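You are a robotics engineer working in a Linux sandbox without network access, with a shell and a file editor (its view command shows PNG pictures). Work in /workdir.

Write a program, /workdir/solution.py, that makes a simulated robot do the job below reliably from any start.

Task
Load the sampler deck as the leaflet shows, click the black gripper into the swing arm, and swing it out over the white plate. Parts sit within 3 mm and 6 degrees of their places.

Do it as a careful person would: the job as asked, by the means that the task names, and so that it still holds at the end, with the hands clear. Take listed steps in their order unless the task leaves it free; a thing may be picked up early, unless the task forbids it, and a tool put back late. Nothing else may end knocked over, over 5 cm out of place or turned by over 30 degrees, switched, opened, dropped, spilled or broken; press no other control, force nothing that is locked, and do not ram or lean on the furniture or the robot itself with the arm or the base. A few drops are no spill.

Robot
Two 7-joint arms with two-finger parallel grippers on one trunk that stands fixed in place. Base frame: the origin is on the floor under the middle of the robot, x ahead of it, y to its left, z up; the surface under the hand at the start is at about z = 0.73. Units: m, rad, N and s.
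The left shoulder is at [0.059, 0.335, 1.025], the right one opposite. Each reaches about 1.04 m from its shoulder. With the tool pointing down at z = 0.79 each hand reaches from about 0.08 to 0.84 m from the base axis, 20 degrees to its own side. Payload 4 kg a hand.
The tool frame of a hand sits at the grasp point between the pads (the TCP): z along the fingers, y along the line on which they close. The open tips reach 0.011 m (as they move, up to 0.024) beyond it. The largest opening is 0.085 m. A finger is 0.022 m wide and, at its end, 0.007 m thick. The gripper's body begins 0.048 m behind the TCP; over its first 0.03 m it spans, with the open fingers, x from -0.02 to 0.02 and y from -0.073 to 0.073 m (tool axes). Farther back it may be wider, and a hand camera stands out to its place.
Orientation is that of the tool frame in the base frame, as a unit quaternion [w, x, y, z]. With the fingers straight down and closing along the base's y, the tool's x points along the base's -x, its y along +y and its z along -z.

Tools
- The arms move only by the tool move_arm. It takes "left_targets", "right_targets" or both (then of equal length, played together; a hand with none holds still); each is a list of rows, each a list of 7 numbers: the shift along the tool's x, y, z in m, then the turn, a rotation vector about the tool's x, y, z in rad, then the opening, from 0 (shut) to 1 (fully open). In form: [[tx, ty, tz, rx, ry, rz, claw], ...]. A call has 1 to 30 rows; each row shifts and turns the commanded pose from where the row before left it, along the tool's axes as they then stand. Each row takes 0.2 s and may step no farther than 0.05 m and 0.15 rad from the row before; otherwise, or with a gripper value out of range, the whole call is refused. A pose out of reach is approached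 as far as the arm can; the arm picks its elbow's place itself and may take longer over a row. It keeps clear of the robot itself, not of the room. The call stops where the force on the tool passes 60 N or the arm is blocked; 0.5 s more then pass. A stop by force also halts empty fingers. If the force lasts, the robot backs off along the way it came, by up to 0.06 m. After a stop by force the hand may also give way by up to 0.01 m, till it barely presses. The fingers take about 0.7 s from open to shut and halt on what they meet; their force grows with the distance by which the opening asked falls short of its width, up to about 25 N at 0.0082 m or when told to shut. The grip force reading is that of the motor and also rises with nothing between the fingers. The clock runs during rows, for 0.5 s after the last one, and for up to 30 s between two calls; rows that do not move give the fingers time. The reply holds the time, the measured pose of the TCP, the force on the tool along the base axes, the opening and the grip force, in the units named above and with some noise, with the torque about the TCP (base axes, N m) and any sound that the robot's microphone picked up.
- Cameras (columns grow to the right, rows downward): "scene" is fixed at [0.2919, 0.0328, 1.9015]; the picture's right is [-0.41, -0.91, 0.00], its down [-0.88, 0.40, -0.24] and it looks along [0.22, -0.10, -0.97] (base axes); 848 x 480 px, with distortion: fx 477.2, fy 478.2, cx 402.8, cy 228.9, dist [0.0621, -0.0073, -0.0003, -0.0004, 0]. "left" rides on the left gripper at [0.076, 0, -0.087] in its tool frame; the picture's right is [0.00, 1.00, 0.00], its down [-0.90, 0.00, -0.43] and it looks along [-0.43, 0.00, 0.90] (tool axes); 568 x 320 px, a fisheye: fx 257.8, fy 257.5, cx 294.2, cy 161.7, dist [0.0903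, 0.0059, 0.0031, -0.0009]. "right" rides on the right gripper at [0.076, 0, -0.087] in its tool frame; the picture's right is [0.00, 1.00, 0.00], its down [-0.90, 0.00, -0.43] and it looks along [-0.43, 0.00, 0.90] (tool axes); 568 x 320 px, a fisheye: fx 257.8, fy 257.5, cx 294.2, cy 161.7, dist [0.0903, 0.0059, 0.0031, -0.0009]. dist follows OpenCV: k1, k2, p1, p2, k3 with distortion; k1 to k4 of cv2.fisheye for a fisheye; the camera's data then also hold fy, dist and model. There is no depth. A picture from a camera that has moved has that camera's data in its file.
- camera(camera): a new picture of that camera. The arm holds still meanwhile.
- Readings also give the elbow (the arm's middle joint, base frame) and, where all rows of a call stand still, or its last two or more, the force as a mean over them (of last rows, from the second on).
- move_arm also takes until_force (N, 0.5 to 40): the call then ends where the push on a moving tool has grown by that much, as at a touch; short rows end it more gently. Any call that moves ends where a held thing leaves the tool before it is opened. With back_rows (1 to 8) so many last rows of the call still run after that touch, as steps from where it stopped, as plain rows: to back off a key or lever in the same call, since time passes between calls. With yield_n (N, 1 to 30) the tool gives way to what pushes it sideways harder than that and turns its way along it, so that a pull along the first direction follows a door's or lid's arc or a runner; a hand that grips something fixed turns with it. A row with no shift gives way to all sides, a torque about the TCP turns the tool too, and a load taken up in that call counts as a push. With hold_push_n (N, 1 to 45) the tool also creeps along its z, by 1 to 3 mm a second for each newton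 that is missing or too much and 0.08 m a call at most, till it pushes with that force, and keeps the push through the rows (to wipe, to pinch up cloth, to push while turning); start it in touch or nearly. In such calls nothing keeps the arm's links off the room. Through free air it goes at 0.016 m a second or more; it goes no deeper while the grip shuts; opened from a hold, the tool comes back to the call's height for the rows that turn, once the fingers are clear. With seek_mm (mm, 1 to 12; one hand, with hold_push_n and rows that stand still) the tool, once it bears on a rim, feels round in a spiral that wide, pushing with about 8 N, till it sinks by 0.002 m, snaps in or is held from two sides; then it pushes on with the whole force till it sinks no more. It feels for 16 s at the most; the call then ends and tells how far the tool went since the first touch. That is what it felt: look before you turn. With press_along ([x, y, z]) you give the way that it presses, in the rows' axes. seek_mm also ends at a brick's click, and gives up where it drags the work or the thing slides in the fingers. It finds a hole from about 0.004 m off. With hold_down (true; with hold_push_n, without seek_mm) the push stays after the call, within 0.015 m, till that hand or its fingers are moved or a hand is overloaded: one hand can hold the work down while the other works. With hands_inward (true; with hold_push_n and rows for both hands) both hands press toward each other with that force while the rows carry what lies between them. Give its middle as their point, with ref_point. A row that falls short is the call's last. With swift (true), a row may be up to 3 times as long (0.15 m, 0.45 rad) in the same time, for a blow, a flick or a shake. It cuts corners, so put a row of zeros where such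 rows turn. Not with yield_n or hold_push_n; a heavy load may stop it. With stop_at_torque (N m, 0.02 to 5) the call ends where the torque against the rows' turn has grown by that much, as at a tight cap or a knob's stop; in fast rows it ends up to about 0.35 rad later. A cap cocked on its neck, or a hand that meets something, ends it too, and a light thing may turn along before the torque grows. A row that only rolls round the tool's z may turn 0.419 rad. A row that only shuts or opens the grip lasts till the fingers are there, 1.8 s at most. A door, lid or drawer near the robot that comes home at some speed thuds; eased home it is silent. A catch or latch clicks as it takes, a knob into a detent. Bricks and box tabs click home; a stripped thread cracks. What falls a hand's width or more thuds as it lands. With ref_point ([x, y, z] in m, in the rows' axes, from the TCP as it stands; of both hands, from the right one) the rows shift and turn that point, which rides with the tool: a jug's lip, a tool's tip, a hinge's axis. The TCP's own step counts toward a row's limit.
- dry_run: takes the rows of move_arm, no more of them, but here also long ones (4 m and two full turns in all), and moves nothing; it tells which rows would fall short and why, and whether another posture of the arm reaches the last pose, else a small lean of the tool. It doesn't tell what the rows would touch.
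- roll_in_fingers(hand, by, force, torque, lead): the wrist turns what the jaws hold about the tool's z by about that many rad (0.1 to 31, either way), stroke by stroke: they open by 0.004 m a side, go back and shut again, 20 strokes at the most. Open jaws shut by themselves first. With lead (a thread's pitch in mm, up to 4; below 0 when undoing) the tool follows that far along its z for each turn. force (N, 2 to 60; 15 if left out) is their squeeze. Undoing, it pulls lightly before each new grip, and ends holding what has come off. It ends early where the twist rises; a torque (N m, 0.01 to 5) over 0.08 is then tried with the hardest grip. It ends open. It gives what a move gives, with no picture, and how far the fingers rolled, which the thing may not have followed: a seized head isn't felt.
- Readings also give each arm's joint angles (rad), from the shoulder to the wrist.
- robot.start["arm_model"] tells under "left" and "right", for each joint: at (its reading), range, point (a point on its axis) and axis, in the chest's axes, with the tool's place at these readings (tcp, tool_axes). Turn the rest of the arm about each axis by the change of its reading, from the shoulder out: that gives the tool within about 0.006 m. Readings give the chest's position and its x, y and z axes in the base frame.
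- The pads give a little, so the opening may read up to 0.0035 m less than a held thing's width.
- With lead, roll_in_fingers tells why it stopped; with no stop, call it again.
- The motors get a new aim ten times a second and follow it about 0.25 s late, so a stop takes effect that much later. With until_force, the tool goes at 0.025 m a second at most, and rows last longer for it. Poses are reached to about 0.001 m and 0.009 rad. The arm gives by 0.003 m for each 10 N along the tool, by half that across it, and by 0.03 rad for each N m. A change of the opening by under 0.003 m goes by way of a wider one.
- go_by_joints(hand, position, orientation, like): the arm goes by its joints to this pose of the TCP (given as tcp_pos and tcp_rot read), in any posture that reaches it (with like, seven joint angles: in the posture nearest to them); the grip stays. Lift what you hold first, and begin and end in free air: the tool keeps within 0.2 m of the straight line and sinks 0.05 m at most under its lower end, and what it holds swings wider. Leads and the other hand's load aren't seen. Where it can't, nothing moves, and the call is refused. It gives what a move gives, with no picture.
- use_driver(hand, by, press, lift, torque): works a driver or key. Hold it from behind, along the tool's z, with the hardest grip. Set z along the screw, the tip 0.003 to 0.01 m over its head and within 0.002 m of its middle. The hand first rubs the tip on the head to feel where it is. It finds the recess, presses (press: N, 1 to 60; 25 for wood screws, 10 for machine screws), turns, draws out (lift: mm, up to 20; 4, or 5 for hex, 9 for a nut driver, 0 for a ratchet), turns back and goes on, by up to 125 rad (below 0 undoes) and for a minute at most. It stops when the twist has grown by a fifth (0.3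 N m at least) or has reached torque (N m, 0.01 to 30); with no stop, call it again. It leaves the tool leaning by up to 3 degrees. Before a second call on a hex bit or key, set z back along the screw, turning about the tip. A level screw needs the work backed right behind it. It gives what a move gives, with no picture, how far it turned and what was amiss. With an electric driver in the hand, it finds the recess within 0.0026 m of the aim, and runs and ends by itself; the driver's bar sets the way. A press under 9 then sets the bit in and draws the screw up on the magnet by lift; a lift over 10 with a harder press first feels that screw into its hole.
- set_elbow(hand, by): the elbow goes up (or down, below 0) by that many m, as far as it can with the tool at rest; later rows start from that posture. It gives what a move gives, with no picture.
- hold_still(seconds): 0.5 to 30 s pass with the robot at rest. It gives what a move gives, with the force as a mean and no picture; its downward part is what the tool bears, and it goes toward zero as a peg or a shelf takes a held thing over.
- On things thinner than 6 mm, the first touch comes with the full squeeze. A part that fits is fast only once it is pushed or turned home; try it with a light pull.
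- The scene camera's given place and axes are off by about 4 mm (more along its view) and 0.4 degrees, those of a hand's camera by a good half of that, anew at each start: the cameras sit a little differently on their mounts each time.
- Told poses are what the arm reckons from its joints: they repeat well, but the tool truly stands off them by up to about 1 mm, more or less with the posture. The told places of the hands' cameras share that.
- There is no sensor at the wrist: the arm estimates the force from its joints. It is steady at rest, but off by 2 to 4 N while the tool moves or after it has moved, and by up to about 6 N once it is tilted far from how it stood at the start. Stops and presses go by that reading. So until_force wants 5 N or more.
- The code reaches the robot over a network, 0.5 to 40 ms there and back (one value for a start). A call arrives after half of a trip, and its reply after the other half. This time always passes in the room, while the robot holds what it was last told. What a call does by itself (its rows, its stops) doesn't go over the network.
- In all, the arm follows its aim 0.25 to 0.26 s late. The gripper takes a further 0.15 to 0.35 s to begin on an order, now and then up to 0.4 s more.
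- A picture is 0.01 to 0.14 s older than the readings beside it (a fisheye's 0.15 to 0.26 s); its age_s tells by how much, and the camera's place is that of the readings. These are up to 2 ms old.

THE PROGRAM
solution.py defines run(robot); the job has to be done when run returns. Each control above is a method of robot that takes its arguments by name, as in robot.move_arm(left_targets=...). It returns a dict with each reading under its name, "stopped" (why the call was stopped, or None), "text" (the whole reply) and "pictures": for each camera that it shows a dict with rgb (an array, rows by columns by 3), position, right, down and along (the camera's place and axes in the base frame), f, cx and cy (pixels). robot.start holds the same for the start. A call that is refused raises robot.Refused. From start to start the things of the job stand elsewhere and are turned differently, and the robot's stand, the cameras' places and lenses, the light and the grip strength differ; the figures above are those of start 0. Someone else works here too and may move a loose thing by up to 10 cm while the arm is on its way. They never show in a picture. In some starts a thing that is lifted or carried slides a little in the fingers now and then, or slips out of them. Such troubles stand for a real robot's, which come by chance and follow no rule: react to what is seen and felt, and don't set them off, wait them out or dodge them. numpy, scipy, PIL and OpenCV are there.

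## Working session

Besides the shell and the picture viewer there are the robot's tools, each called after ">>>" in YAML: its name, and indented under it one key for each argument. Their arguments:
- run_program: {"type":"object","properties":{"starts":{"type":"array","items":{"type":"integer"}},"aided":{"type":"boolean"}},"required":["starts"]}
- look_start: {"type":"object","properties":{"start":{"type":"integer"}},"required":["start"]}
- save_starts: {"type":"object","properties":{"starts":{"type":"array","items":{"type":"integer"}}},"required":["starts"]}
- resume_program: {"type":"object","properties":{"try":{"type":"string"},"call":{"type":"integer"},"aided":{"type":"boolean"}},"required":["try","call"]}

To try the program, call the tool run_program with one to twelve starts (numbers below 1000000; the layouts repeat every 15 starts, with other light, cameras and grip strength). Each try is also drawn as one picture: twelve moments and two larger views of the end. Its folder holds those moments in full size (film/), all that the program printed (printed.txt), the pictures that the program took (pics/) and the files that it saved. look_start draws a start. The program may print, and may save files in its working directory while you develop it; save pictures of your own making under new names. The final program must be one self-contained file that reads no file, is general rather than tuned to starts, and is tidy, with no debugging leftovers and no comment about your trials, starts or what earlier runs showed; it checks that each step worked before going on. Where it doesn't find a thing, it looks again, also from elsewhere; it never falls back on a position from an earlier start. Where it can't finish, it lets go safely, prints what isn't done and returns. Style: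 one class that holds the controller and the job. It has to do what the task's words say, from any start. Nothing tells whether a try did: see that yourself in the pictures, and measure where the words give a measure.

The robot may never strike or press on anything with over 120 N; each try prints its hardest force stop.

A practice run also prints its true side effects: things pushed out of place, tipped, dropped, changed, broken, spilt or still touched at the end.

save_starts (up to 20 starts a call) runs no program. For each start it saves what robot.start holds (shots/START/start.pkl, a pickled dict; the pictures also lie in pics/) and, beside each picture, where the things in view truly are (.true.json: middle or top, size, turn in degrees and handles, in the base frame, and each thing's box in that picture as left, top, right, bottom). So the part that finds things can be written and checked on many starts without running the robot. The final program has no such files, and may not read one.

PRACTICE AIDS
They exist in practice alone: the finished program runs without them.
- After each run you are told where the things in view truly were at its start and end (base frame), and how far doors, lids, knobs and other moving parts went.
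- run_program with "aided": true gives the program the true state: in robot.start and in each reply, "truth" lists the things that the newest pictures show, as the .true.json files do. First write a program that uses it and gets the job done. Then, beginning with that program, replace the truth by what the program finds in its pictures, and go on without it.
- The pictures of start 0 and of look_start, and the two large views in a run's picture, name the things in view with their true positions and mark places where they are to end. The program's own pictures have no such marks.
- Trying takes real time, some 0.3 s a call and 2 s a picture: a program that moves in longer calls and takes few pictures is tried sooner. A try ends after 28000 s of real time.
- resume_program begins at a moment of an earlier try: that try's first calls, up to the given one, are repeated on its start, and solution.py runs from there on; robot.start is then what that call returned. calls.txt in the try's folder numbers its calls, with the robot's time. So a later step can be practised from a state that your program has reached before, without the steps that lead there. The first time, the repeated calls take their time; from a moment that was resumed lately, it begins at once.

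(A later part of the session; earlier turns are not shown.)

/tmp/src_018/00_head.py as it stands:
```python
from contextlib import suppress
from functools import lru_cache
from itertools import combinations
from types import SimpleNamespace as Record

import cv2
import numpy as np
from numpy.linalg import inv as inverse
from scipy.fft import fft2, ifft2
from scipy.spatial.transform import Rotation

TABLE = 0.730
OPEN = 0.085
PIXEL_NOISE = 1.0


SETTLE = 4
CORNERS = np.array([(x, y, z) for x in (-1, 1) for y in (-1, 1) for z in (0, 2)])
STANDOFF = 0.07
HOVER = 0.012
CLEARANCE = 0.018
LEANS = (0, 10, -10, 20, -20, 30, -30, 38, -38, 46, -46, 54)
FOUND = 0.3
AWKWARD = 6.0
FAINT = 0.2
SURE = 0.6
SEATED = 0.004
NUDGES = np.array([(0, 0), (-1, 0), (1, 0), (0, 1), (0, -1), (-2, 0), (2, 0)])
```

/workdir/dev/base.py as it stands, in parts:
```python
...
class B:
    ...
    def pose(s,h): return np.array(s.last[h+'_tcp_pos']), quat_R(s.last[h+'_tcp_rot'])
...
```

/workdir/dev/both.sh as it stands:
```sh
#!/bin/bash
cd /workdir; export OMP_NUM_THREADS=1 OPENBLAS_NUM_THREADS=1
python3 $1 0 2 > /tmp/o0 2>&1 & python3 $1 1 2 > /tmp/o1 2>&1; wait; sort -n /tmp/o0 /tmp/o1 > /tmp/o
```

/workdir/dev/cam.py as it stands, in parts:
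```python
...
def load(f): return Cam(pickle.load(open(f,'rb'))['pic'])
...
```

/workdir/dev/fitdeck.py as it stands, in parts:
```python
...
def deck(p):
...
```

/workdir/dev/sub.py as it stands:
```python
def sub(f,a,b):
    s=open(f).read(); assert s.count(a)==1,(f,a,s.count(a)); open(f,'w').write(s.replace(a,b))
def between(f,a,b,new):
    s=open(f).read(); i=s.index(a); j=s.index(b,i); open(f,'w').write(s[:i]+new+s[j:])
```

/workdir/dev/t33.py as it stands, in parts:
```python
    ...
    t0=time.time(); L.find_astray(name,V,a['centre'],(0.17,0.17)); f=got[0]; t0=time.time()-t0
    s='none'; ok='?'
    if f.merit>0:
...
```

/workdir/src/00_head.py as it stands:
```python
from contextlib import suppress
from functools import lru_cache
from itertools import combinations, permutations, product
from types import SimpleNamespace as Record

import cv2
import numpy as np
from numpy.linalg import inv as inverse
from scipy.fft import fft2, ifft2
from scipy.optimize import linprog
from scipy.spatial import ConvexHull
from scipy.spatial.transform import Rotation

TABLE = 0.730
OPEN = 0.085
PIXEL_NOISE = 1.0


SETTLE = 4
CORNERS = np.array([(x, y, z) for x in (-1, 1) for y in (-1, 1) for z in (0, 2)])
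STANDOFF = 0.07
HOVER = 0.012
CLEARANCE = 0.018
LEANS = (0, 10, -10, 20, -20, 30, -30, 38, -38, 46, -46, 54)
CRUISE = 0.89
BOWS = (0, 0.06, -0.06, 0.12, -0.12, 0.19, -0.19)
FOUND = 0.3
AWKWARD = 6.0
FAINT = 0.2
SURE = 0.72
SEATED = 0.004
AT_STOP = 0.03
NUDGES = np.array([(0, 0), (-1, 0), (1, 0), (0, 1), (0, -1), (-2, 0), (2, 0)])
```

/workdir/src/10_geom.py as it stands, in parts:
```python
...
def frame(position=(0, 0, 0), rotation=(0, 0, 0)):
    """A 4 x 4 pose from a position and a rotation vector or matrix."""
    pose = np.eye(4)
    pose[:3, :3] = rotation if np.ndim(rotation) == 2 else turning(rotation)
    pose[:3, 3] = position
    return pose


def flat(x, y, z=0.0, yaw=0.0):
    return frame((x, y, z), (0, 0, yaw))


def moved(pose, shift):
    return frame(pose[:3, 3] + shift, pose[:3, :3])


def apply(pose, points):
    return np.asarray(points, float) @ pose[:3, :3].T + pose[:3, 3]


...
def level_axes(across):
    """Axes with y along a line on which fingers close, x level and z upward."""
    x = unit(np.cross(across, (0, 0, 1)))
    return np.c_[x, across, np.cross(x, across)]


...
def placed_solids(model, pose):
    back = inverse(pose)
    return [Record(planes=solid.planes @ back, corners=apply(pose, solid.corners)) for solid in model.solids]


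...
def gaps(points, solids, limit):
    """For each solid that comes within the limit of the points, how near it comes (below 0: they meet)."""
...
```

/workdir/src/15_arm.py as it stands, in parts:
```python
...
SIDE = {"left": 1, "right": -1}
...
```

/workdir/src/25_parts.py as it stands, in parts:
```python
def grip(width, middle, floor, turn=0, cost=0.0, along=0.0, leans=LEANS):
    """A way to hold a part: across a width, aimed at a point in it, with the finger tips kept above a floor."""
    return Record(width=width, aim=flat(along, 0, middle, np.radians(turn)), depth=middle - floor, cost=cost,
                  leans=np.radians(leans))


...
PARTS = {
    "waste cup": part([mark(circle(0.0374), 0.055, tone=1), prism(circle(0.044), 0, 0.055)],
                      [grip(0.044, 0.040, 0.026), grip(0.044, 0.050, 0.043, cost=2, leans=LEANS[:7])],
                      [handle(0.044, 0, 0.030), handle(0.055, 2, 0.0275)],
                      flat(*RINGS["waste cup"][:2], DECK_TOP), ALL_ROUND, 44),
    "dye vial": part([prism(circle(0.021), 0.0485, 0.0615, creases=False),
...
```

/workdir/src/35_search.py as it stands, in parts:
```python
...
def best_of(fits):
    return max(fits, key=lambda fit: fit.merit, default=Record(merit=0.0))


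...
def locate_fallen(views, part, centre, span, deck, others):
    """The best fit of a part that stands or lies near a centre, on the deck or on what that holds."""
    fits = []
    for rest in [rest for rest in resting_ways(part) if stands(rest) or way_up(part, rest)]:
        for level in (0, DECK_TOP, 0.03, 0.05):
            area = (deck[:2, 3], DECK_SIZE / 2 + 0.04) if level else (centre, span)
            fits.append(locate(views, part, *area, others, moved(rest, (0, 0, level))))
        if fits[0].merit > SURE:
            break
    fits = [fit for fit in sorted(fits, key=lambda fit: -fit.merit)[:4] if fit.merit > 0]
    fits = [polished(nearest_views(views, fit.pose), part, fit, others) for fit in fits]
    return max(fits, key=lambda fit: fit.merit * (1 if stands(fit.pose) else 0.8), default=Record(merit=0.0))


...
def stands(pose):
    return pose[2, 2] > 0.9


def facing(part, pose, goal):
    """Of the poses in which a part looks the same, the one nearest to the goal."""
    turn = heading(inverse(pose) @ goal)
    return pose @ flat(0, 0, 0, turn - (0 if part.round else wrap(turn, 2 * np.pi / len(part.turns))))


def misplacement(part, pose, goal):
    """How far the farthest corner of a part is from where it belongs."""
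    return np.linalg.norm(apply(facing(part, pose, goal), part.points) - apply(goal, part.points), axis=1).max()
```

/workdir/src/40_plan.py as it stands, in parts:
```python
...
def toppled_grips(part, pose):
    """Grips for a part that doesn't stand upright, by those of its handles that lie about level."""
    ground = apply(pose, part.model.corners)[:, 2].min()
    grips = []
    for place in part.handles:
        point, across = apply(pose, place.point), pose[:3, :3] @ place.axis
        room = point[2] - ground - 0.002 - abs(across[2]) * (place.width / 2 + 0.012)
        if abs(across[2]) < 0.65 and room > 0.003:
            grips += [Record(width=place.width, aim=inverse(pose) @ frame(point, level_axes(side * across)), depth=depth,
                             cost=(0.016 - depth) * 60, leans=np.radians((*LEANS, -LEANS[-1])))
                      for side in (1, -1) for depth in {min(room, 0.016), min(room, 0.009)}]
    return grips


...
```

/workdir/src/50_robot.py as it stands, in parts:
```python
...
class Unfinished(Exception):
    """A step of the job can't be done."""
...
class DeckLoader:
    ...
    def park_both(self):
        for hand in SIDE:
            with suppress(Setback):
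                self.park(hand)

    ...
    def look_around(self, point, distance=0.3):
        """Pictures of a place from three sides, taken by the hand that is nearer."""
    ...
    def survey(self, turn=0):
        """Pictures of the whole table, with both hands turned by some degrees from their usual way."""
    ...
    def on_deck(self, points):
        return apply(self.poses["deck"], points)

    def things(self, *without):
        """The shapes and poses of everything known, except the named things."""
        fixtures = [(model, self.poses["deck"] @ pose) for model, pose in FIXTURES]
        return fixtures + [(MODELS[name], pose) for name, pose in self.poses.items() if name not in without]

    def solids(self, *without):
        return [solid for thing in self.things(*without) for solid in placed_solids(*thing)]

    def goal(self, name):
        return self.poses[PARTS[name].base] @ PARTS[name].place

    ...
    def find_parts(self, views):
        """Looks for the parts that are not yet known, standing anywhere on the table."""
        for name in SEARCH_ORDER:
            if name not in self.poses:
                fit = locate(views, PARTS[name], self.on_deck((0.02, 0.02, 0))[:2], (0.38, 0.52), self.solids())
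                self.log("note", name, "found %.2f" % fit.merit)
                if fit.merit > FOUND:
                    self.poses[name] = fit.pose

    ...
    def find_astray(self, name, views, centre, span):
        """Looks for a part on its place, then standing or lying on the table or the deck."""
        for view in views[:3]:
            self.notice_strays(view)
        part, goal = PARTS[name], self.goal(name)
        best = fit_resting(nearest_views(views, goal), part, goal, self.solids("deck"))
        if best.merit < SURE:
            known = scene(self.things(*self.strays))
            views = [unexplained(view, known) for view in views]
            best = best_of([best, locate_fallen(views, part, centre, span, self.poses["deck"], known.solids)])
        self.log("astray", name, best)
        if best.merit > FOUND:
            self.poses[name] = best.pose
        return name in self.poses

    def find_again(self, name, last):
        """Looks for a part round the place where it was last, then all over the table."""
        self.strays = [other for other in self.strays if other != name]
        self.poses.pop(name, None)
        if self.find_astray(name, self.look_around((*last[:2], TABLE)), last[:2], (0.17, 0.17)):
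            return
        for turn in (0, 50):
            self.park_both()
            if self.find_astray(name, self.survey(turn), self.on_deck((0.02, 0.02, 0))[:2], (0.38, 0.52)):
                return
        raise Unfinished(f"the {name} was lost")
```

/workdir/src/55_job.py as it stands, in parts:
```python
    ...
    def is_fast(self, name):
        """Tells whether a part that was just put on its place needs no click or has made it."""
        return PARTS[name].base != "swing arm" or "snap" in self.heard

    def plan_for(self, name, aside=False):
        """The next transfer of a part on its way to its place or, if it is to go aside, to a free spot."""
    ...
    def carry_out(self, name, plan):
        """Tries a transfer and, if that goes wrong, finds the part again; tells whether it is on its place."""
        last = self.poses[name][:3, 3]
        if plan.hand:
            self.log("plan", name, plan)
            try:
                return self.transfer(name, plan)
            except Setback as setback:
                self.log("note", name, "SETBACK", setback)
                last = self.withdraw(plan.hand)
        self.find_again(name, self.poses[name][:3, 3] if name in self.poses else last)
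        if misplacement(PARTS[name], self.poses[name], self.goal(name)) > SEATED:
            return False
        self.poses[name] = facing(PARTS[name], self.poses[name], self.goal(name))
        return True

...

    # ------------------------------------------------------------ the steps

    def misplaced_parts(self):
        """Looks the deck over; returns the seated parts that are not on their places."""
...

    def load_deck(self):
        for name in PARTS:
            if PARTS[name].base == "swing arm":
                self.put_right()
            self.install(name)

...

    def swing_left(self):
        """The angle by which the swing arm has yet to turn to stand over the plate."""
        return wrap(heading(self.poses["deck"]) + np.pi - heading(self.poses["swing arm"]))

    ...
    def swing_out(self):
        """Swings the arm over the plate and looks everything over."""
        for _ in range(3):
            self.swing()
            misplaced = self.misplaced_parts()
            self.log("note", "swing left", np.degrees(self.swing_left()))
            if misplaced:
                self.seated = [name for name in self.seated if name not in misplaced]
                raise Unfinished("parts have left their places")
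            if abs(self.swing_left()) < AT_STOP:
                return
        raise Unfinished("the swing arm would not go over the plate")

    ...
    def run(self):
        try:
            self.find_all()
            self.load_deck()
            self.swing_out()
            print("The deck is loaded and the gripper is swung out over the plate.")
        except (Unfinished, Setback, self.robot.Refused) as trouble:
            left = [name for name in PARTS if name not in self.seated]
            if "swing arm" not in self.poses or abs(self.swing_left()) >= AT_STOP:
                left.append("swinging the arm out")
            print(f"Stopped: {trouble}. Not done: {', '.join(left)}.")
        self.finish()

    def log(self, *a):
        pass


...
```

```bash
cd /workdir && cat > /tmp/e.py <<'E'
exec(open('dev/sub.py').read())
f='src/35_search.py'
sub(f,'''    return max(fits, key=lambda fit: fit.merit * (1 if stands(fit.pose) else 0.8), default=Record(merit=0.0))
''','''    return best_of(Record(pose=fit.pose, merit=fit.merit * (1 if stands(fit.pose) else 0.85)) for fit in fits)
''')
f='src/50_robot.py'
s=open(f).read(); i=s.index('        self.log("astray"')
s=s[:i]+'''        self.log("astray", name, best)
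        return best

    def find_again(self, name, last):
        """Looks for a part round the place where it was last and, unless it is plainly there, all over the table."""
        self.strays = [other for other in self.strays if other != name]
        self.poses.pop(name, None)
        best = self.find_astray(name, self.look_around((*last[:2], TABLE)), last[:2], (0.17, 0.17))
        for turn in (0, 50):
            if best.merit < LIKELY:
                self.park_both()
                best = best_of([best, self.find_astray(name, self.survey(turn), *self.work_area())])
        if best.merit < FOUND:
            raise Unfinished(f"the {name} was lost")
        self.poses[name] = best.pose

'''
open(f,'w').write(s)
sub(f,"self.on_deck((0.02, 0.02, 0))[:2], (0.38, 0.52), self.solids())","*self.work_area(), self.solids())")
sub(f,'''    def things(self''','''    def work_area(self):
        """The middle of the part of the table on which loose parts are looked for, and how far it spans."""
        return self.on_deck((0.02, 0.02, 0))[:2], (0.38, 0.52)

    def things(self''')
sub(f,'"""Looks for a part on its place, then standing or lying on the table or the deck."""','"""The best fit of a part on its place, or standing or lying on the table or the deck."""')
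sub('src/00_head.py',"SURE = 0.72","LIKELY = 0.38\nSURE = 0.72")
sub('dev/t33.py',"    s='none'; ok='?'","    pickle.dump((name,dict(L.poses,**{name:f.pose}),L.seated,f.merit),open(f'/tmp/ast{i}.pkl','wb')) if f.merit else 0\n    s='none'; ok='?'")
E
python3 /tmp/e.py; dev/both.sh dev/t33.py; grep -v ' ok ' /tmp/o | grep -v 03161
cat > dev/t34.py <<'E'
exec(open('/workdir/dev/lib.py').read())
N=len(pickle.load(open('/workdir/dev/astray.pkl','rb')))
idx=range(int(sys.argv[1]),N,int(sys.argv[2])) if sys.argv[1]!='=' else [int(x) for x in sys.argv[2:]]
for i in idx:
    if not os.path.exists(f'/tmp/ast{i}.pkl') or 29<=i<=34: continue
    name,poses,seated,m=pickle.load(open(f'/tmp/ast{i}.pkl','rb'))
    if m<0.3 or poses[name][2,2]>0.999 and poses[name][2,3]<0.735: continue
    L=object.__new__(DeckLoader); L.poses=poses; L.seated=seated; L.handicap={h:0 for h in SIDE}
    t=time.time(); p=L.plan_for(name)
    print(i,name,'tilt %.0f'%np.degrees(np.arccos(np.clip(poses[name][2,2],-1,1))),'%s cost %.1f w %.3f %s'%(p.hand,p.cost,p.grip.width,'final' if p.final else 'up %.2f'%p.leave.pose[2,2]) if p.hand else 'NO PLAN','%.0fs'%(time.time()-t),flush=True)
E
dev/both.sh dev/t34.py; paste - - < /tmp/o
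```

```text
17 02963 80 black gripper WRONG m 0.33 tilt  63 true  90 err 651 15s 
44 03162 72 green tube MISS m 0.21 tilt 180 true  89 err 370 8s 
9 waste cup tilt 90 left cost 3.6 w 0.044 up 0.00 5s	17 black gripper tilt 63 right cost 0.7 w 0.034 up 1.00 1s
22 black gripper tilt 106 right cost 5.2 w 0.034 up 1.00 1s	23 waste cup tilt 180 left cost 3.7 w 0.044 up 0.00 13s
24 purple tube tilt 89 NO PLAN 1s	25 dye vial tilt 89 right cost 2.6 w 0.028 up 1.00 4s
27 orange trough tilt 94 left cost 3.3 w 0.043 up 0.00 8s	28 orange trough tilt 83 NO PLAN 2s
35 tip rack tilt 180 right cost 3.3 w 0.050 up 0.00 44s	36 tip rack tilt 90 left cost 1.9 w 0.050 up 1.00 4s
37 purple tube tilt 89 NO PLAN 1s	38 yellow tube tilt 76 left cost 4.7 w 0.016 up 1.00 3s
39 assay plate tilt 175 right cost 2.6 w 0.054 up -1.00 11s	42 waste cup tilt 90 right cost 2.0 w 0.055 up 0.00 2s
43 purple tube tilt 89 left cost 2.4 w 0.065 up 0.00 8s	45 yellow tube tilt 89 left cost 4.1 w 0.065 up 0.00 5s
46 plate cover tilt 4 right cost 4.3 w 0.008 final 1s	48 waste cup tilt 90 left cost 7.7 w 0.044 up 0.00 32s
49 dye vial tilt 89 left cost 3.6 w 0.028 up 1.00 2s	51 green tube tilt 86 NO PLAN 1s
52 red tube tilt 89 right cost 5.6 w 0.016 up 1.00 1s	53 plate cover tilt 12 right cost 3.9 w 0.032 final 1s
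55 dye vial tilt 90 right cost 3.8 w 0.028 up 1.00 1s	57 blue trough tilt 17 right cost 1.9 w 0.028 final 0s
61 waste cup tilt 0 left cost 0.8 w 0.044 final 1s	62 dye vial tilt 105 left cost 2.9 w 0.028 up 0.00 5s
63 dye vial tilt 101 right cost 3.3 w 0.028 up 0.00 4s	64 tube block tilt 15 right cost 1.0 w 0.034 final 0s
66 green tube tilt 89 left cost 4.8 w 0.016 up 1.00 3s	67 purple tube tilt 89 left cost 4.7 w 0.016 up 1.00 2s
68 orange trough tilt 90 left cost 4.8 w 0.043 up 0.00 5s	69 green tube tilt 89 left cost 6.4 w 0.065 up 0.00 5s
70 orange trough tilt 180 right cost 3.1 w 0.028 up 0.00 6s	71 tip rack tilt 12 right cost 1.7 w 0.050 final 0s
72 tip rack tilt 90 right cost 1.4 w 0.050 up 1.00 2s	73 tip rack tilt 180 right cost 2.5 w 0.050 up 0.00 3s
74 plate cover tilt 17 right cost 4.0 w 0.032 final 1s	75 waste cup tilt 11 right cost 1.0 w 0.044 final 1s
76 waste cup tilt 0 right cost 1.0 w 0.044 final 1s	77 tube block tilt 9 right cost 2.7 w 0.034 final 1s
78 orange trough tilt 4 right cost 3.7 w 0.028 final 1s	79 purple tube tilt 89 left cost 4.9 w 0.016 up 0.00 3s
```

```bash
cd /workdir && cat > /tmp/e.py <<'E'
exec(open('dev/sub.py').read())
f='src/40_plan.py'
between(f,"            grips += [Record(width=place.width","    return grips",'''            for side, depth, along in product((1, -1), {min(room, 0.016), min(room, 0.009)}, (0, 0.007, -0.007)):
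                aim = inverse(pose) @ frame(point, level_axes(side * across)) @ flat(along, 0)
                grips.append(Record(width=place.width, aim=aim, depth=depth, leans=np.radians((*LEANS, -LEANS[-1])),
                                    cost=(0.016 - depth) * 60 + 5 * bool(along)))
''')
f='src/55_job.py'
between(f,"        if misplacement(PARTS[name], self.poses[name], self.goal(name)) > SEATED:\n            return False","    # ------------------------------------------------------------ the steps",'''        return self.is_on_place(name)

    def is_on_place(self, name):
        """Tells whether a part was found on its place; if so, it is from now on taken to face as that does."""
        if misplacement(PARTS[name], self.poses[name], self.goal(name)) > SEATED:
            return False
        self.poses[name] = facing(PARTS[name], self.poses[name], self.goal(name))
        return True

    def make_room(self, name):
        """Moves a neighbour of a part out of the way, a loose one if possible; tells whether there was one."""
        outline = apply(self.poses[name], PARTS[name].points)
        staying = [name, *(PARTS[other].base for other in (name, *self.seated))]
        near = {other: gaps(outline, placed_solids(PARTS[other].model, self.poses[other]), 0.07).min()
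                + 0.04 * (other in self.seated) for other in PARTS if other not in staying}
        for other in sorted(near, key=near.get):
            plan = near[other] < 0.07 and self.plan_for(other, aside=True)
            if plan and plan.hand:
                self.unseat([other])
                self.carry_out(other, plan)
                return True
        return False

    def unseat(self, names):
        self.seated = [name for name in self.seated if name not in names]

    def bring(self, name):
        """One go at bringing a part to its place, or to a spot on the way; tells whether it is fast on its place."""
        while self.strays:
            self.find_again(self.strays[0], self.poses[self.strays[0]][:3, 3])
        if self.is_on_place(name) and self.is_fast(name):
            return True
        plan = self.plan_for(name)
        if not plan.hand and self.make_room(name):
            return False
        return self.carry_out(name, plan) and self.is_fast(name)

    def install(self, name):
        self.handicap, self.jams, self.heard = {hand: 0.0 for hand in SIDE}, 0, ""
        if not any(self.bring(name) for _ in range(GOES)):
            raise Unfinished(f"the {name} would not go to its place")
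        self.seated.append(name)

''')
between(f,"    def load_deck(self):","    def swing_left(self):",'''    def install_all(self, names):
        """Brings the named parts to their places in order, looks them over and puts right what has moved."""
        for _ in range(2 * len(names)):
            waiting = [name for name in names if name not in self.seated]
            if not waiting:
                waiting = self.misplaced_parts()
                self.unseat(waiting)
                self.strays += waiting
            if not waiting:
                return
            self.install(waiting[0])
        raise Unfinished("the parts would not stay on their places")

''')
sub(f,"                self.seated = [name for name in self.seated if name not in misplaced]\n","                self.unseat(misplaced)\n")
sub(f,"            self.load_deck()\n",'''            self.install_all([name for name in PARTS if name != "black gripper"])
            self.install_all(list(PARTS))
''')
sub('src/00_head.py',"SURE = 0.72","SURE = 0.72\nGOES = 10")
E
python3 /tmp/e.py; python3 dev/t34.py = 24 37 28 51 43 9
cat > /tmp/t.py <<'E'
exec(open('/workdir/dev/lib.py').read())
for i,other in ((28,'blue trough'),(51,'tip rack')):
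    name,poses,seated,m=pickle.load(open(f'/tmp/ast{i}.pkl','rb'))
    L=object.__new__(DeckLoader); L.poses=poses; L.seated=seated; L.handicap={h:0 for h in SIDE}
    def co(o,p): print('  moves',o,p.hand,p.cost); L.poses[o]=p.leave.pose
    L.carry_out=co
    for k in range(4):
        p=L.plan_for(name); print(name,p.hand,getattr(p,'cost',None))
        if p.hand or not L.make_room(name): break
E
python3 /tmp/t.py
```

```text
24 purple tube tilt 89 NO PLAN 2s
37 purple tube tilt 89 left cost 9.3 w 0.065 up 0.00 6s
28 orange trough tilt 83 left cost 9.1 w 0.043 up 0.00 32s
51 green tube tilt 86 NO PLAN 1s
43 purple tube tilt 89 left cost 2.4 w 0.065 up 0.00 9s
9 waste cup tilt 90 left cost 3.6 w 0.044 up 0.00 5s
orange trough left 9.052622035805753
green tube None None
  moves tip rack right 2.8107357319217288
green tube None None
  moves purple tube left 1.2172559848195459
green tube None None
  moves waste cup left 0.7979332151607628
green tube left 5.715325112630879
```

```bash
cd /workdir && ls && cat build.sh && wc -l src/* && ls runs 2>/dev/null | tail -20
```

```text
__pycache__
build.sh
data
dev
pics
runs
set
shots
solution.py
src
start0
v
#!/bin/bash
cd /workdir; cat src/*.py "$@" > solution.py; python -m py_compile solution.py && wc -l solution.py
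   35 src/00_head.py
  168 src/10_geom.py
   90 src/15_arm.py
   97 src/20_models.py
  106 src/25_parts.py
  136 src/30_vision.py
  253 src/35_search.py
  233 src/40_plan.py
  305 src/50_robot.py
  347 src/55_job.py
 1770 total
028_start54
029_start11
029_start49
029_start61
029_start62
029_start63
029_start64
029_start65
029_start66
029_start67
029_start68
029_start69
029_start70
030_start63
031_start61
031_start62
031_start64
031_start66
031_start67
031_start70
```

```bash
cd /workdir && cat src/00_head.py src/55_job.py
```

```text
from contextlib import suppress
from functools import lru_cache
from itertools import combinations, permutations, product
from types import SimpleNamespace as Record

import cv2
import numpy as np
from numpy.linalg import inv as inverse
from scipy.fft import fft2, ifft2
from scipy.optimize import linprog
from scipy.spatial import ConvexHull
from scipy.spatial.transform import Rotation

TABLE = 0.730
OPEN = 0.085
PIXEL_NOISE = 1.0


SETTLE = 4
CORNERS = np.array([(x, y, z) for x in (-1, 1) for y in (-1, 1) for z in (0, 2)])
STANDOFF = 0.07
HOVER = 0.012
CLEARANCE = 0.018
LEANS = (0, 10, -10, 20, -20, 30, -30, 38, -38, 46, -46, 54)
CRUISE = 0.89
BOWS = (0, 0.06, -0.06, 0.12, -0.12, 0.19, -0.19)
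FOUND = 0.3
AWKWARD = 6.0
FAINT = 0.2
LIKELY = 0.38
SURE = 0.72
GOES = 10
SEATED = 0.004
AT_STOP = 0.03
NUDGES = np.array([(0, 0), (-1, 0), (1, 0), (0, 1), (0, -1), (-2, 0), (2, 0)])
    # ------------------------------------------------------------ handling a part

    def take(self, name, plan):
        """Goes to a part, looks at it once more from close by, grips it and lifts it."""
        part, hand, pose = PARTS[name], plan.hand, self.poses[name]
        self.park(OTHER[hand])
        self.opening[hand] = plan.take.opening
        self.travel(hand, hand_station(hand, backed(pose @ plan.take.turn @ plan.hold)))
        view = self.look(hand)
        fit = fit_close(view, part, pose, self.solids(name, "deck"))
        self.log("take", name, fit, pose)
        if fit.merit < (FAINT if self.doubts[name] else FOUND):
            self.doubts[name] += 1
            raise Setback("it is not where it was")
        if self.notice_strays(view):
            raise Setback("other things are not where they were")
        self.poses[name] = fit.pose
        tool = fit.pose @ plan.take.turn @ plan.hold
        self.move({hand: [self.station_for(hand, backed(tool, 0.055))]}, step=0.01)
        if not self.press(hand, self.station_for(hand, tool), 0.005):
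            raise Setback("the fingers met something")
        self.set_fingers(hand, 0)
        self.log("grip", name)
        if abs(self.reply[hand + "_opening"] - plan.grip.width + 0.0005) > 0.0035:
            raise Setback("the grip has the wrong width")
        view = self.look(hand)
        fit = fit_gripped(view, part, plan.grip, plan.hold, self.poses[name] @ plan.take.turn)
        self.log("held", name, fit, view.tool @ inverse(plan.hold), view.tool)
        if fit.merit < FAINT / 2:
            raise Setback("it is not in the fingers as it should be")
        self.load = Record(name=name, part=part, hand=hand, grip=plan.grip, hold=fit.hold, first_hold=fit.hold,
                           merit=fit.merit, may_turn=not part.round)
        del self.poses[name]
        self.lift(HOVER + (part.depth if pose[2, 3] > TABLE + 0.005 else 0.007))

    def lift(self, height):
        hand = self.load.hand
        self.move({hand: [shifted(self.station[hand], (0, 0, height))]}, step=0.012)
        self.check_grip()

    def gripping(self):
        return self.load and self.reply[self.load.hand + "_opening"] > self.load.grip.width - 0.005

    def check_grip(self):
        if not self.gripping():
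            raise Setback("it slipped out of the fingers")

    def look_at_load(self):
        """Sees how the load sits in the fingers and the tool stands to the deck; returns the correction of poses."""
        load = self.load
        self.check_grip()
        view = self.look(load.hand)
        fit = follow_held(view, load)
        self.log("held", load.name, fit, view.tool @ inverse(load.hold), view.tool)
        if fit.merit < 0.35 * load.merit:
            raise Setback("it is not seen in the fingers")
        load.hold = fit.hold
        return self.register(view, placed_solids(load.part.model, fit.pose))

    def carry(self, goal, leave):
        """Brings the load over a goal and lines it up; returns the station that seats it and the way to leave it."""
        load, hand = self.load, self.load.hand
        up = (0, 0, load.part.depth + HOVER)
        tool = goal @ leave.turn @ load.hold
        for _ in range(5):
            hover = hand_station(hand, moved(tool, up))
            if np.linalg.norm(hover - self.station[hand]) > 0.3 or np.linalg.norm((hover - self.station[hand])[:2]) > 0.02:
                self.travel(hand, hover)
            else:
                self.move({hand: [hover]}, SETTLE, 0.01)
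            planned = load.hold
            correction = self.look_at_load()
            if pose_distance(planned, load.hold) > 0.006 and crowding([goal @ leave.turn @ load.hold], leave.opening,
                                                                      self.solids() + [TABLE_TOP]) == np.inf:
                leave = best_end(load.part, [goal], load.hold, load.grip.width, self.solids() + [TABLE_TOP], [hand]).get(hand)
                if not leave:
                    raise Setback("it has turned too far in the fingers")
            tool = inverse(correction) @ goal @ leave.turn @ load.hold
            change = hand_station(hand, moved(tool, up)) - self.station[hand]
            self.log("align", load.name, change, correction, Record(tool=self.tool(hand)))
            if np.linalg.norm(change[:2]) < 0.004 and change[2] < HOVER - 0.004 and np.linalg.norm(change[3:]) < 0.03:
                return self.station_for(hand, tool), leave
        raise Setback("it does not stay still in the fingers")

    def lower(self, station, goal):
        """Lowers the load to its seat; tells whether it went in rather than stopping on a rim."""
        load, hand = self.load, self.load.hand
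        sunk = np.clip((load.hold - load.first_hold)[2, 3], 0, 0.01)
        self.move({hand: [shifted(station, (0, 0, load.part.depth + 0.005))]}, 2, 0.01)
        self.press(hand, shifted(station, (0, 0, -0.001 - sunk)), 0.002)
        self.log("seat", load.name, self.station[hand] - station)
        if self.station[hand][2] - station[2] < load.part.slack and load.part.base != "swing arm":
            return True
        self.move({hand: []}, still=SETTLE)
        pose = self.look_at_load() @ self.tool(hand) @ inverse(load.hold)
        excess = (apply(pose, load.part.points) - apply(goal, load.part.points))[:, 2].max()
        self.log("note", "above seat", excess)
        return excess < load.part.slack

    def click_in(self):
        """Presses the gripper's peg home with the finger tips, harder each time, till the catch is heard to take."""
        plan = plan_press(self.poses["black gripper"], self.solids("black gripper"), self.handicap)
        if not plan:
            raise Setback("it can't be pressed")
        hand = plan.hand
        self.park(OTHER[hand])
        self.set_fingers(hand, 0)
        self.travel(hand, hand_station(hand, backed(plan.tool, 0.05)))
        tool = inverse(self.register(self.look(hand), self.solids("deck", "swing arm", *self.seated))) @ plan.tool
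        self.move({hand: [self.station_for(hand, moved(tool, (0, 0, 0.008)))]}, step=0.01)
        for force in (15, 15, 22):
            if "snap" not in self.heard:
                self.move({hand: [self.station_for(hand, moved(tool, (0, 0, -0.012)))]}, step=0.002, until_force=force)
                self.log("grip", "click")
        self.draw_back(hand)
        return hand

    def put(self, goal, leave, final):
        """Carries the load to a goal and leaves it there; after a jam it tries again a little to the side."""
        load = self.load
        for go in range(len(NUDGES)):
            station, leave = self.carry(goal, leave)
            nudge = 0.0012 * level_axes(self.tool(load.hand)[:3, 1])[:, :2] @ NUDGES[self.jams % len(NUDGES)]
            self.heard = ""
            if self.lower(shifted(station, nudge), goal @ leave.turn):
                self.poses[load.name] = goal
                self.let_go(load.hand, leave.opening)
                return
            self.jams += final
            self.lift(max(station[2] + load.part.depth + HOVER - self.station[load.hand][2], 0))
            if final and go > 0 and pose_distance(load.hold, load.first_hold) > 0.004:
                break
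        raise Setback("it jams")

    def put_aside(self):
        """Stands the load on a free spot of the table; failing that, lowers it where it is till it touches."""
        load, hand = self.load, self.load.hand
        spots = free_spots(load.part, self.poses["deck"], self.solids(), yaws=range(0, 360, 45))
        leave = best_end(load.part, spots, load.hold, load.grip.width, self.solids() + [TABLE_TOP], [hand]).get(hand)
        with suppress(Setback):
            if leave:
                self.lift(load.part.depth)
                load.may_turn = True
                self.put(leave.pose, leave, False)
        if self.gripping():
            self.press(hand, np.r_[self.station[hand][:2], TABLE + 0.026, self.station[hand][3:]], 0.003)

    def withdraw(self, hand):
        """Leaves a hand empty and clear of the work after a setback; returns where it was."""
        if self.gripping():
            self.put_aside()
        last = self.station[hand][:3]
        self.let_go(hand, self.opening[hand] or min(max(self.reply[hand + "_opening"] + 0.012, 0.03), OPEN))
        return last

    def in_place(self, name, views):
        """Tells whether the pictures show a part on its place."""
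        part, goal = PARTS[name], self.goal(name)
        others = self.solids(name, "deck", "plate cover")
        fit = fit_resting(views, part, goal, others, 0.02)
        self.log("inspect", name, fit, goal)
        if fit.merit < FAINT or misplacement(part, fit.pose, goal) > SEATED:
            return False
        self.poses[name] = fit_pose(views, part.model, goal, (0.001, 0.001, 0, 0, 0, 0.01 * (not part.round)), (3, 1.5), others).pose
        return True

    def transfer(self, name, plan):
        """Carries out a plan for a part; tells whether the part is then seen on its place."""
        self.take(name, plan)
        self.put(plan.leave.pose, plan.leave, plan.final)
        if not plan.final:
            return False
        hand = plan.hand if self.is_fast(name) else self.click_in()
        view = self.look(hand)
        self.register(view, placed_solids(PARTS[name].model, self.goal(name)))
        if not self.in_place(name, [view]):
            raise Setback("it is not seen on its place")
        self.notice_strays(view)
        return True

    def is_fast(self, name):
        """Tells whether a part that was just put on its place needs no click or has made it."""
        return PARTS[name].base != "swing arm" or "snap" in self.heard

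    def plan_for(self, name, aside=False):
        """The next transfer of a part on its way to its place or, if it is to go aside, to a free spot."""
        part, start, deck, solids = PARTS[name], self.poses[name], self.poses["deck"], self.solids(name)
        if not stands(start):
            return plan_raising(part, start, deck, solids, self.handicap)
        if aside:
            spots = free_spots(part, deck, self.solids())
            return best_transfer(part, start, spots, solids + [TABLE_TOP], self.handicap)
        return plan_transfer(part, start, self.goal(name), deck, solids, self.handicap)

    def carry_out(self, name, plan):
        """Tries a transfer and, if that goes wrong, finds the part again; tells whether it is on its place."""
        last = self.poses[name][:3, 3]
        if plan.hand:
            self.log("plan", name, plan)
            try:
                return self.transfer(name, plan)
            except Setback as setback:
                self.log("note", name, "SETBACK", setback)
                last = self.withdraw(plan.hand)
        self.find_again(name, self.poses[name][:3, 3] if name in self.poses else last)
        return self.is_on_place(name)

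    def is_on_place(self, name):
        """Tells whether a part was found on its place; if so, it is from now on taken to face as that does."""
        if misplacement(PARTS[name], self.poses[name], self.goal(name)) > SEATED:
            return False
        self.poses[name] = facing(PARTS[name], self.poses[name], self.goal(name))
        return True

    def make_room(self, name):
        """Moves a neighbour of a part out of the way, a loose one if possible; tells whether there was one."""
        outline = apply(self.poses[name], PARTS[name].points)
        staying = [name, *(PARTS[other].base for other in (name, *self.seated))]
        near = {other: gaps(outline, placed_solids(PARTS[other].model, self.poses[other]), 0.07).min()
                + 0.04 * (other in self.seated) for other in PARTS if other not in staying}
        for other in sorted(near, key=near.get):
            plan = near[other] < 0.07 and self.plan_for(other, aside=True)
            if plan and plan.hand:
                self.unseat([other])
                self.carry_out(other, plan)
                return True
        return False

    def unseat(self, names):
        self.seated = [name for name in self.seated if name not in names]

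    def bring(self, name):
        """One go at bringing a part to its place, or to a spot on the way; tells whether it is fast on its place."""
        while self.strays:
            self.find_again(self.strays[0], self.poses[self.strays[0]][:3, 3])
        if self.is_on_place(name) and self.is_fast(name):
            return True
        plan = self.plan_for(name)
        if not plan.hand and self.make_room(name):
            return False
        return self.carry_out(name, plan) and self.is_fast(name)

    def install(self, name):
        self.handicap, self.jams, self.heard = {hand: 0.0 for hand in SIDE}, 0, ""
        if not any(self.bring(name) for _ in range(GOES)):
            raise Unfinished(f"the {name} would not go to its place")
        self.seated.append(name)

    # ------------------------------------------------------------ the steps

    def misplaced_parts(self):
        """Looks the deck over; returns the seated parts that are not on their places."""
        views = self.look_around(self.on_deck((-0.01, -0.02, 0.04)))
        self.find_swing_arm(views)
        for view in views:
            self.register(view)
        good = [name for name in self.seated if self.in_place(name, views)]
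        good += [PARTS[name].base for name in good]
        return [name for name in self.seated if name not in good]

    def install_all(self, names):
        """Brings the named parts to their places in order, looks them over and puts right what has moved."""
        for _ in range(2 * len(names)):
            waiting = [name for name in names if name not in self.seated]
            if not waiting:
                waiting = self.misplaced_parts()
                self.unseat(waiting)
                self.strays += waiting
            if not waiting:
                return
            self.install(waiting[0])
        raise Unfinished("the parts would not stay on their places")

    def swing_left(self):
        """The angle by which the swing arm has yet to turn to stand over the plate."""
        return wrap(heading(self.poses["deck"]) + np.pi - heading(self.poses["swing arm"]))

    def swing(self):
        """Takes the swing arm by its beam and leads it round to its stop."""
        arm, angle = self.poses["swing arm"], self.swing_left()
        carried = scene([(MODELS[name], self.poses[name]) for name in ("swing arm", "black gripper")]).solids
        plan = plan_swing(arm, angle - 0.015, self.solids("swing arm", "black gripper"), carried, self.handicap)
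        if plan.cost == np.inf:
            raise Unfinished("the swing arm can't be gripped")
        hand = plan.hand
        self.log("note", "swing", plan.cost, hand)
        try:
            self.park(OTHER[hand])
            self.opening[hand] = BEAM_OPENING
            self.travel(hand, within_reach(hand, hand_station(hand, backed(plan.poses[0]))))
            back = inverse(self.register(self.look(hand)))
            stations = [hand_station(hand, back @ pose) for pose in plan.poses]
            if not self.press(hand, stations[0], 0.005):
                raise Setback("the fingers met something")
            self.set_fingers(hand, 0)
            self.log("grip", "swing")
            if abs(self.reply[hand + "_opening"] - BEAM_GRIPS[0].width) < 0.004:
                self.move({hand: stations[1:]}, 2, until_force=25)
                self.log("grip", "swing")
                self.poses["swing arm"] = self.tool(hand) @ inverse(back @ plan.poses[0]) @ arm
                self.poses["black gripper"] = self.goal("black gripper")
        except Setback as setback:
            self.log("note", "swing", "SETBACK", setback)
        self.let_go(hand, BEAM_OPENING)

    def swing_out(self):
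        """Swings the arm over the plate and looks everything over."""
        for _ in range(3):
            self.swing()
            misplaced = self.misplaced_parts()
            self.log("note", "swing left", np.degrees(self.swing_left()))
            if misplaced:
                self.unseat(misplaced)
                raise Unfinished("parts have left their places")
            if abs(self.swing_left()) < AT_STOP:
                return
        raise Unfinished("the swing arm would not go over the plate")

    def finish(self):
        """Lets go of what is still held and takes both hands clear."""
        with suppress(Setback, self.robot.Refused):
            if self.load:
                self.withdraw(self.load.hand)
        with suppress(self.robot.Refused):
            if "deck" in self.poses:
                self.park_both()

    def run(self):
        try:
            self.find_all()
            self.install_all([name for name in PARTS if name != "black gripper"])
            self.install_all(list(PARTS))
            self.swing_out()
            print("The deck is loaded and the gripper is swung out over the plate.")
        except (Unfinished, Setback, self.robot.Refused) as trouble:
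            left = [name for name in PARTS if name not in self.seated]
            if "swing arm" not in self.poses or abs(self.swing_left()) >= AT_STOP:
                left.append("swinging the arm out")
            print(f"Stopped: {trouble}. Not done: {', '.join(left)}.")
        self.finish()

    def log(self, *a):
        pass


def run(robot):
    DeckLoader(robot).run()
```

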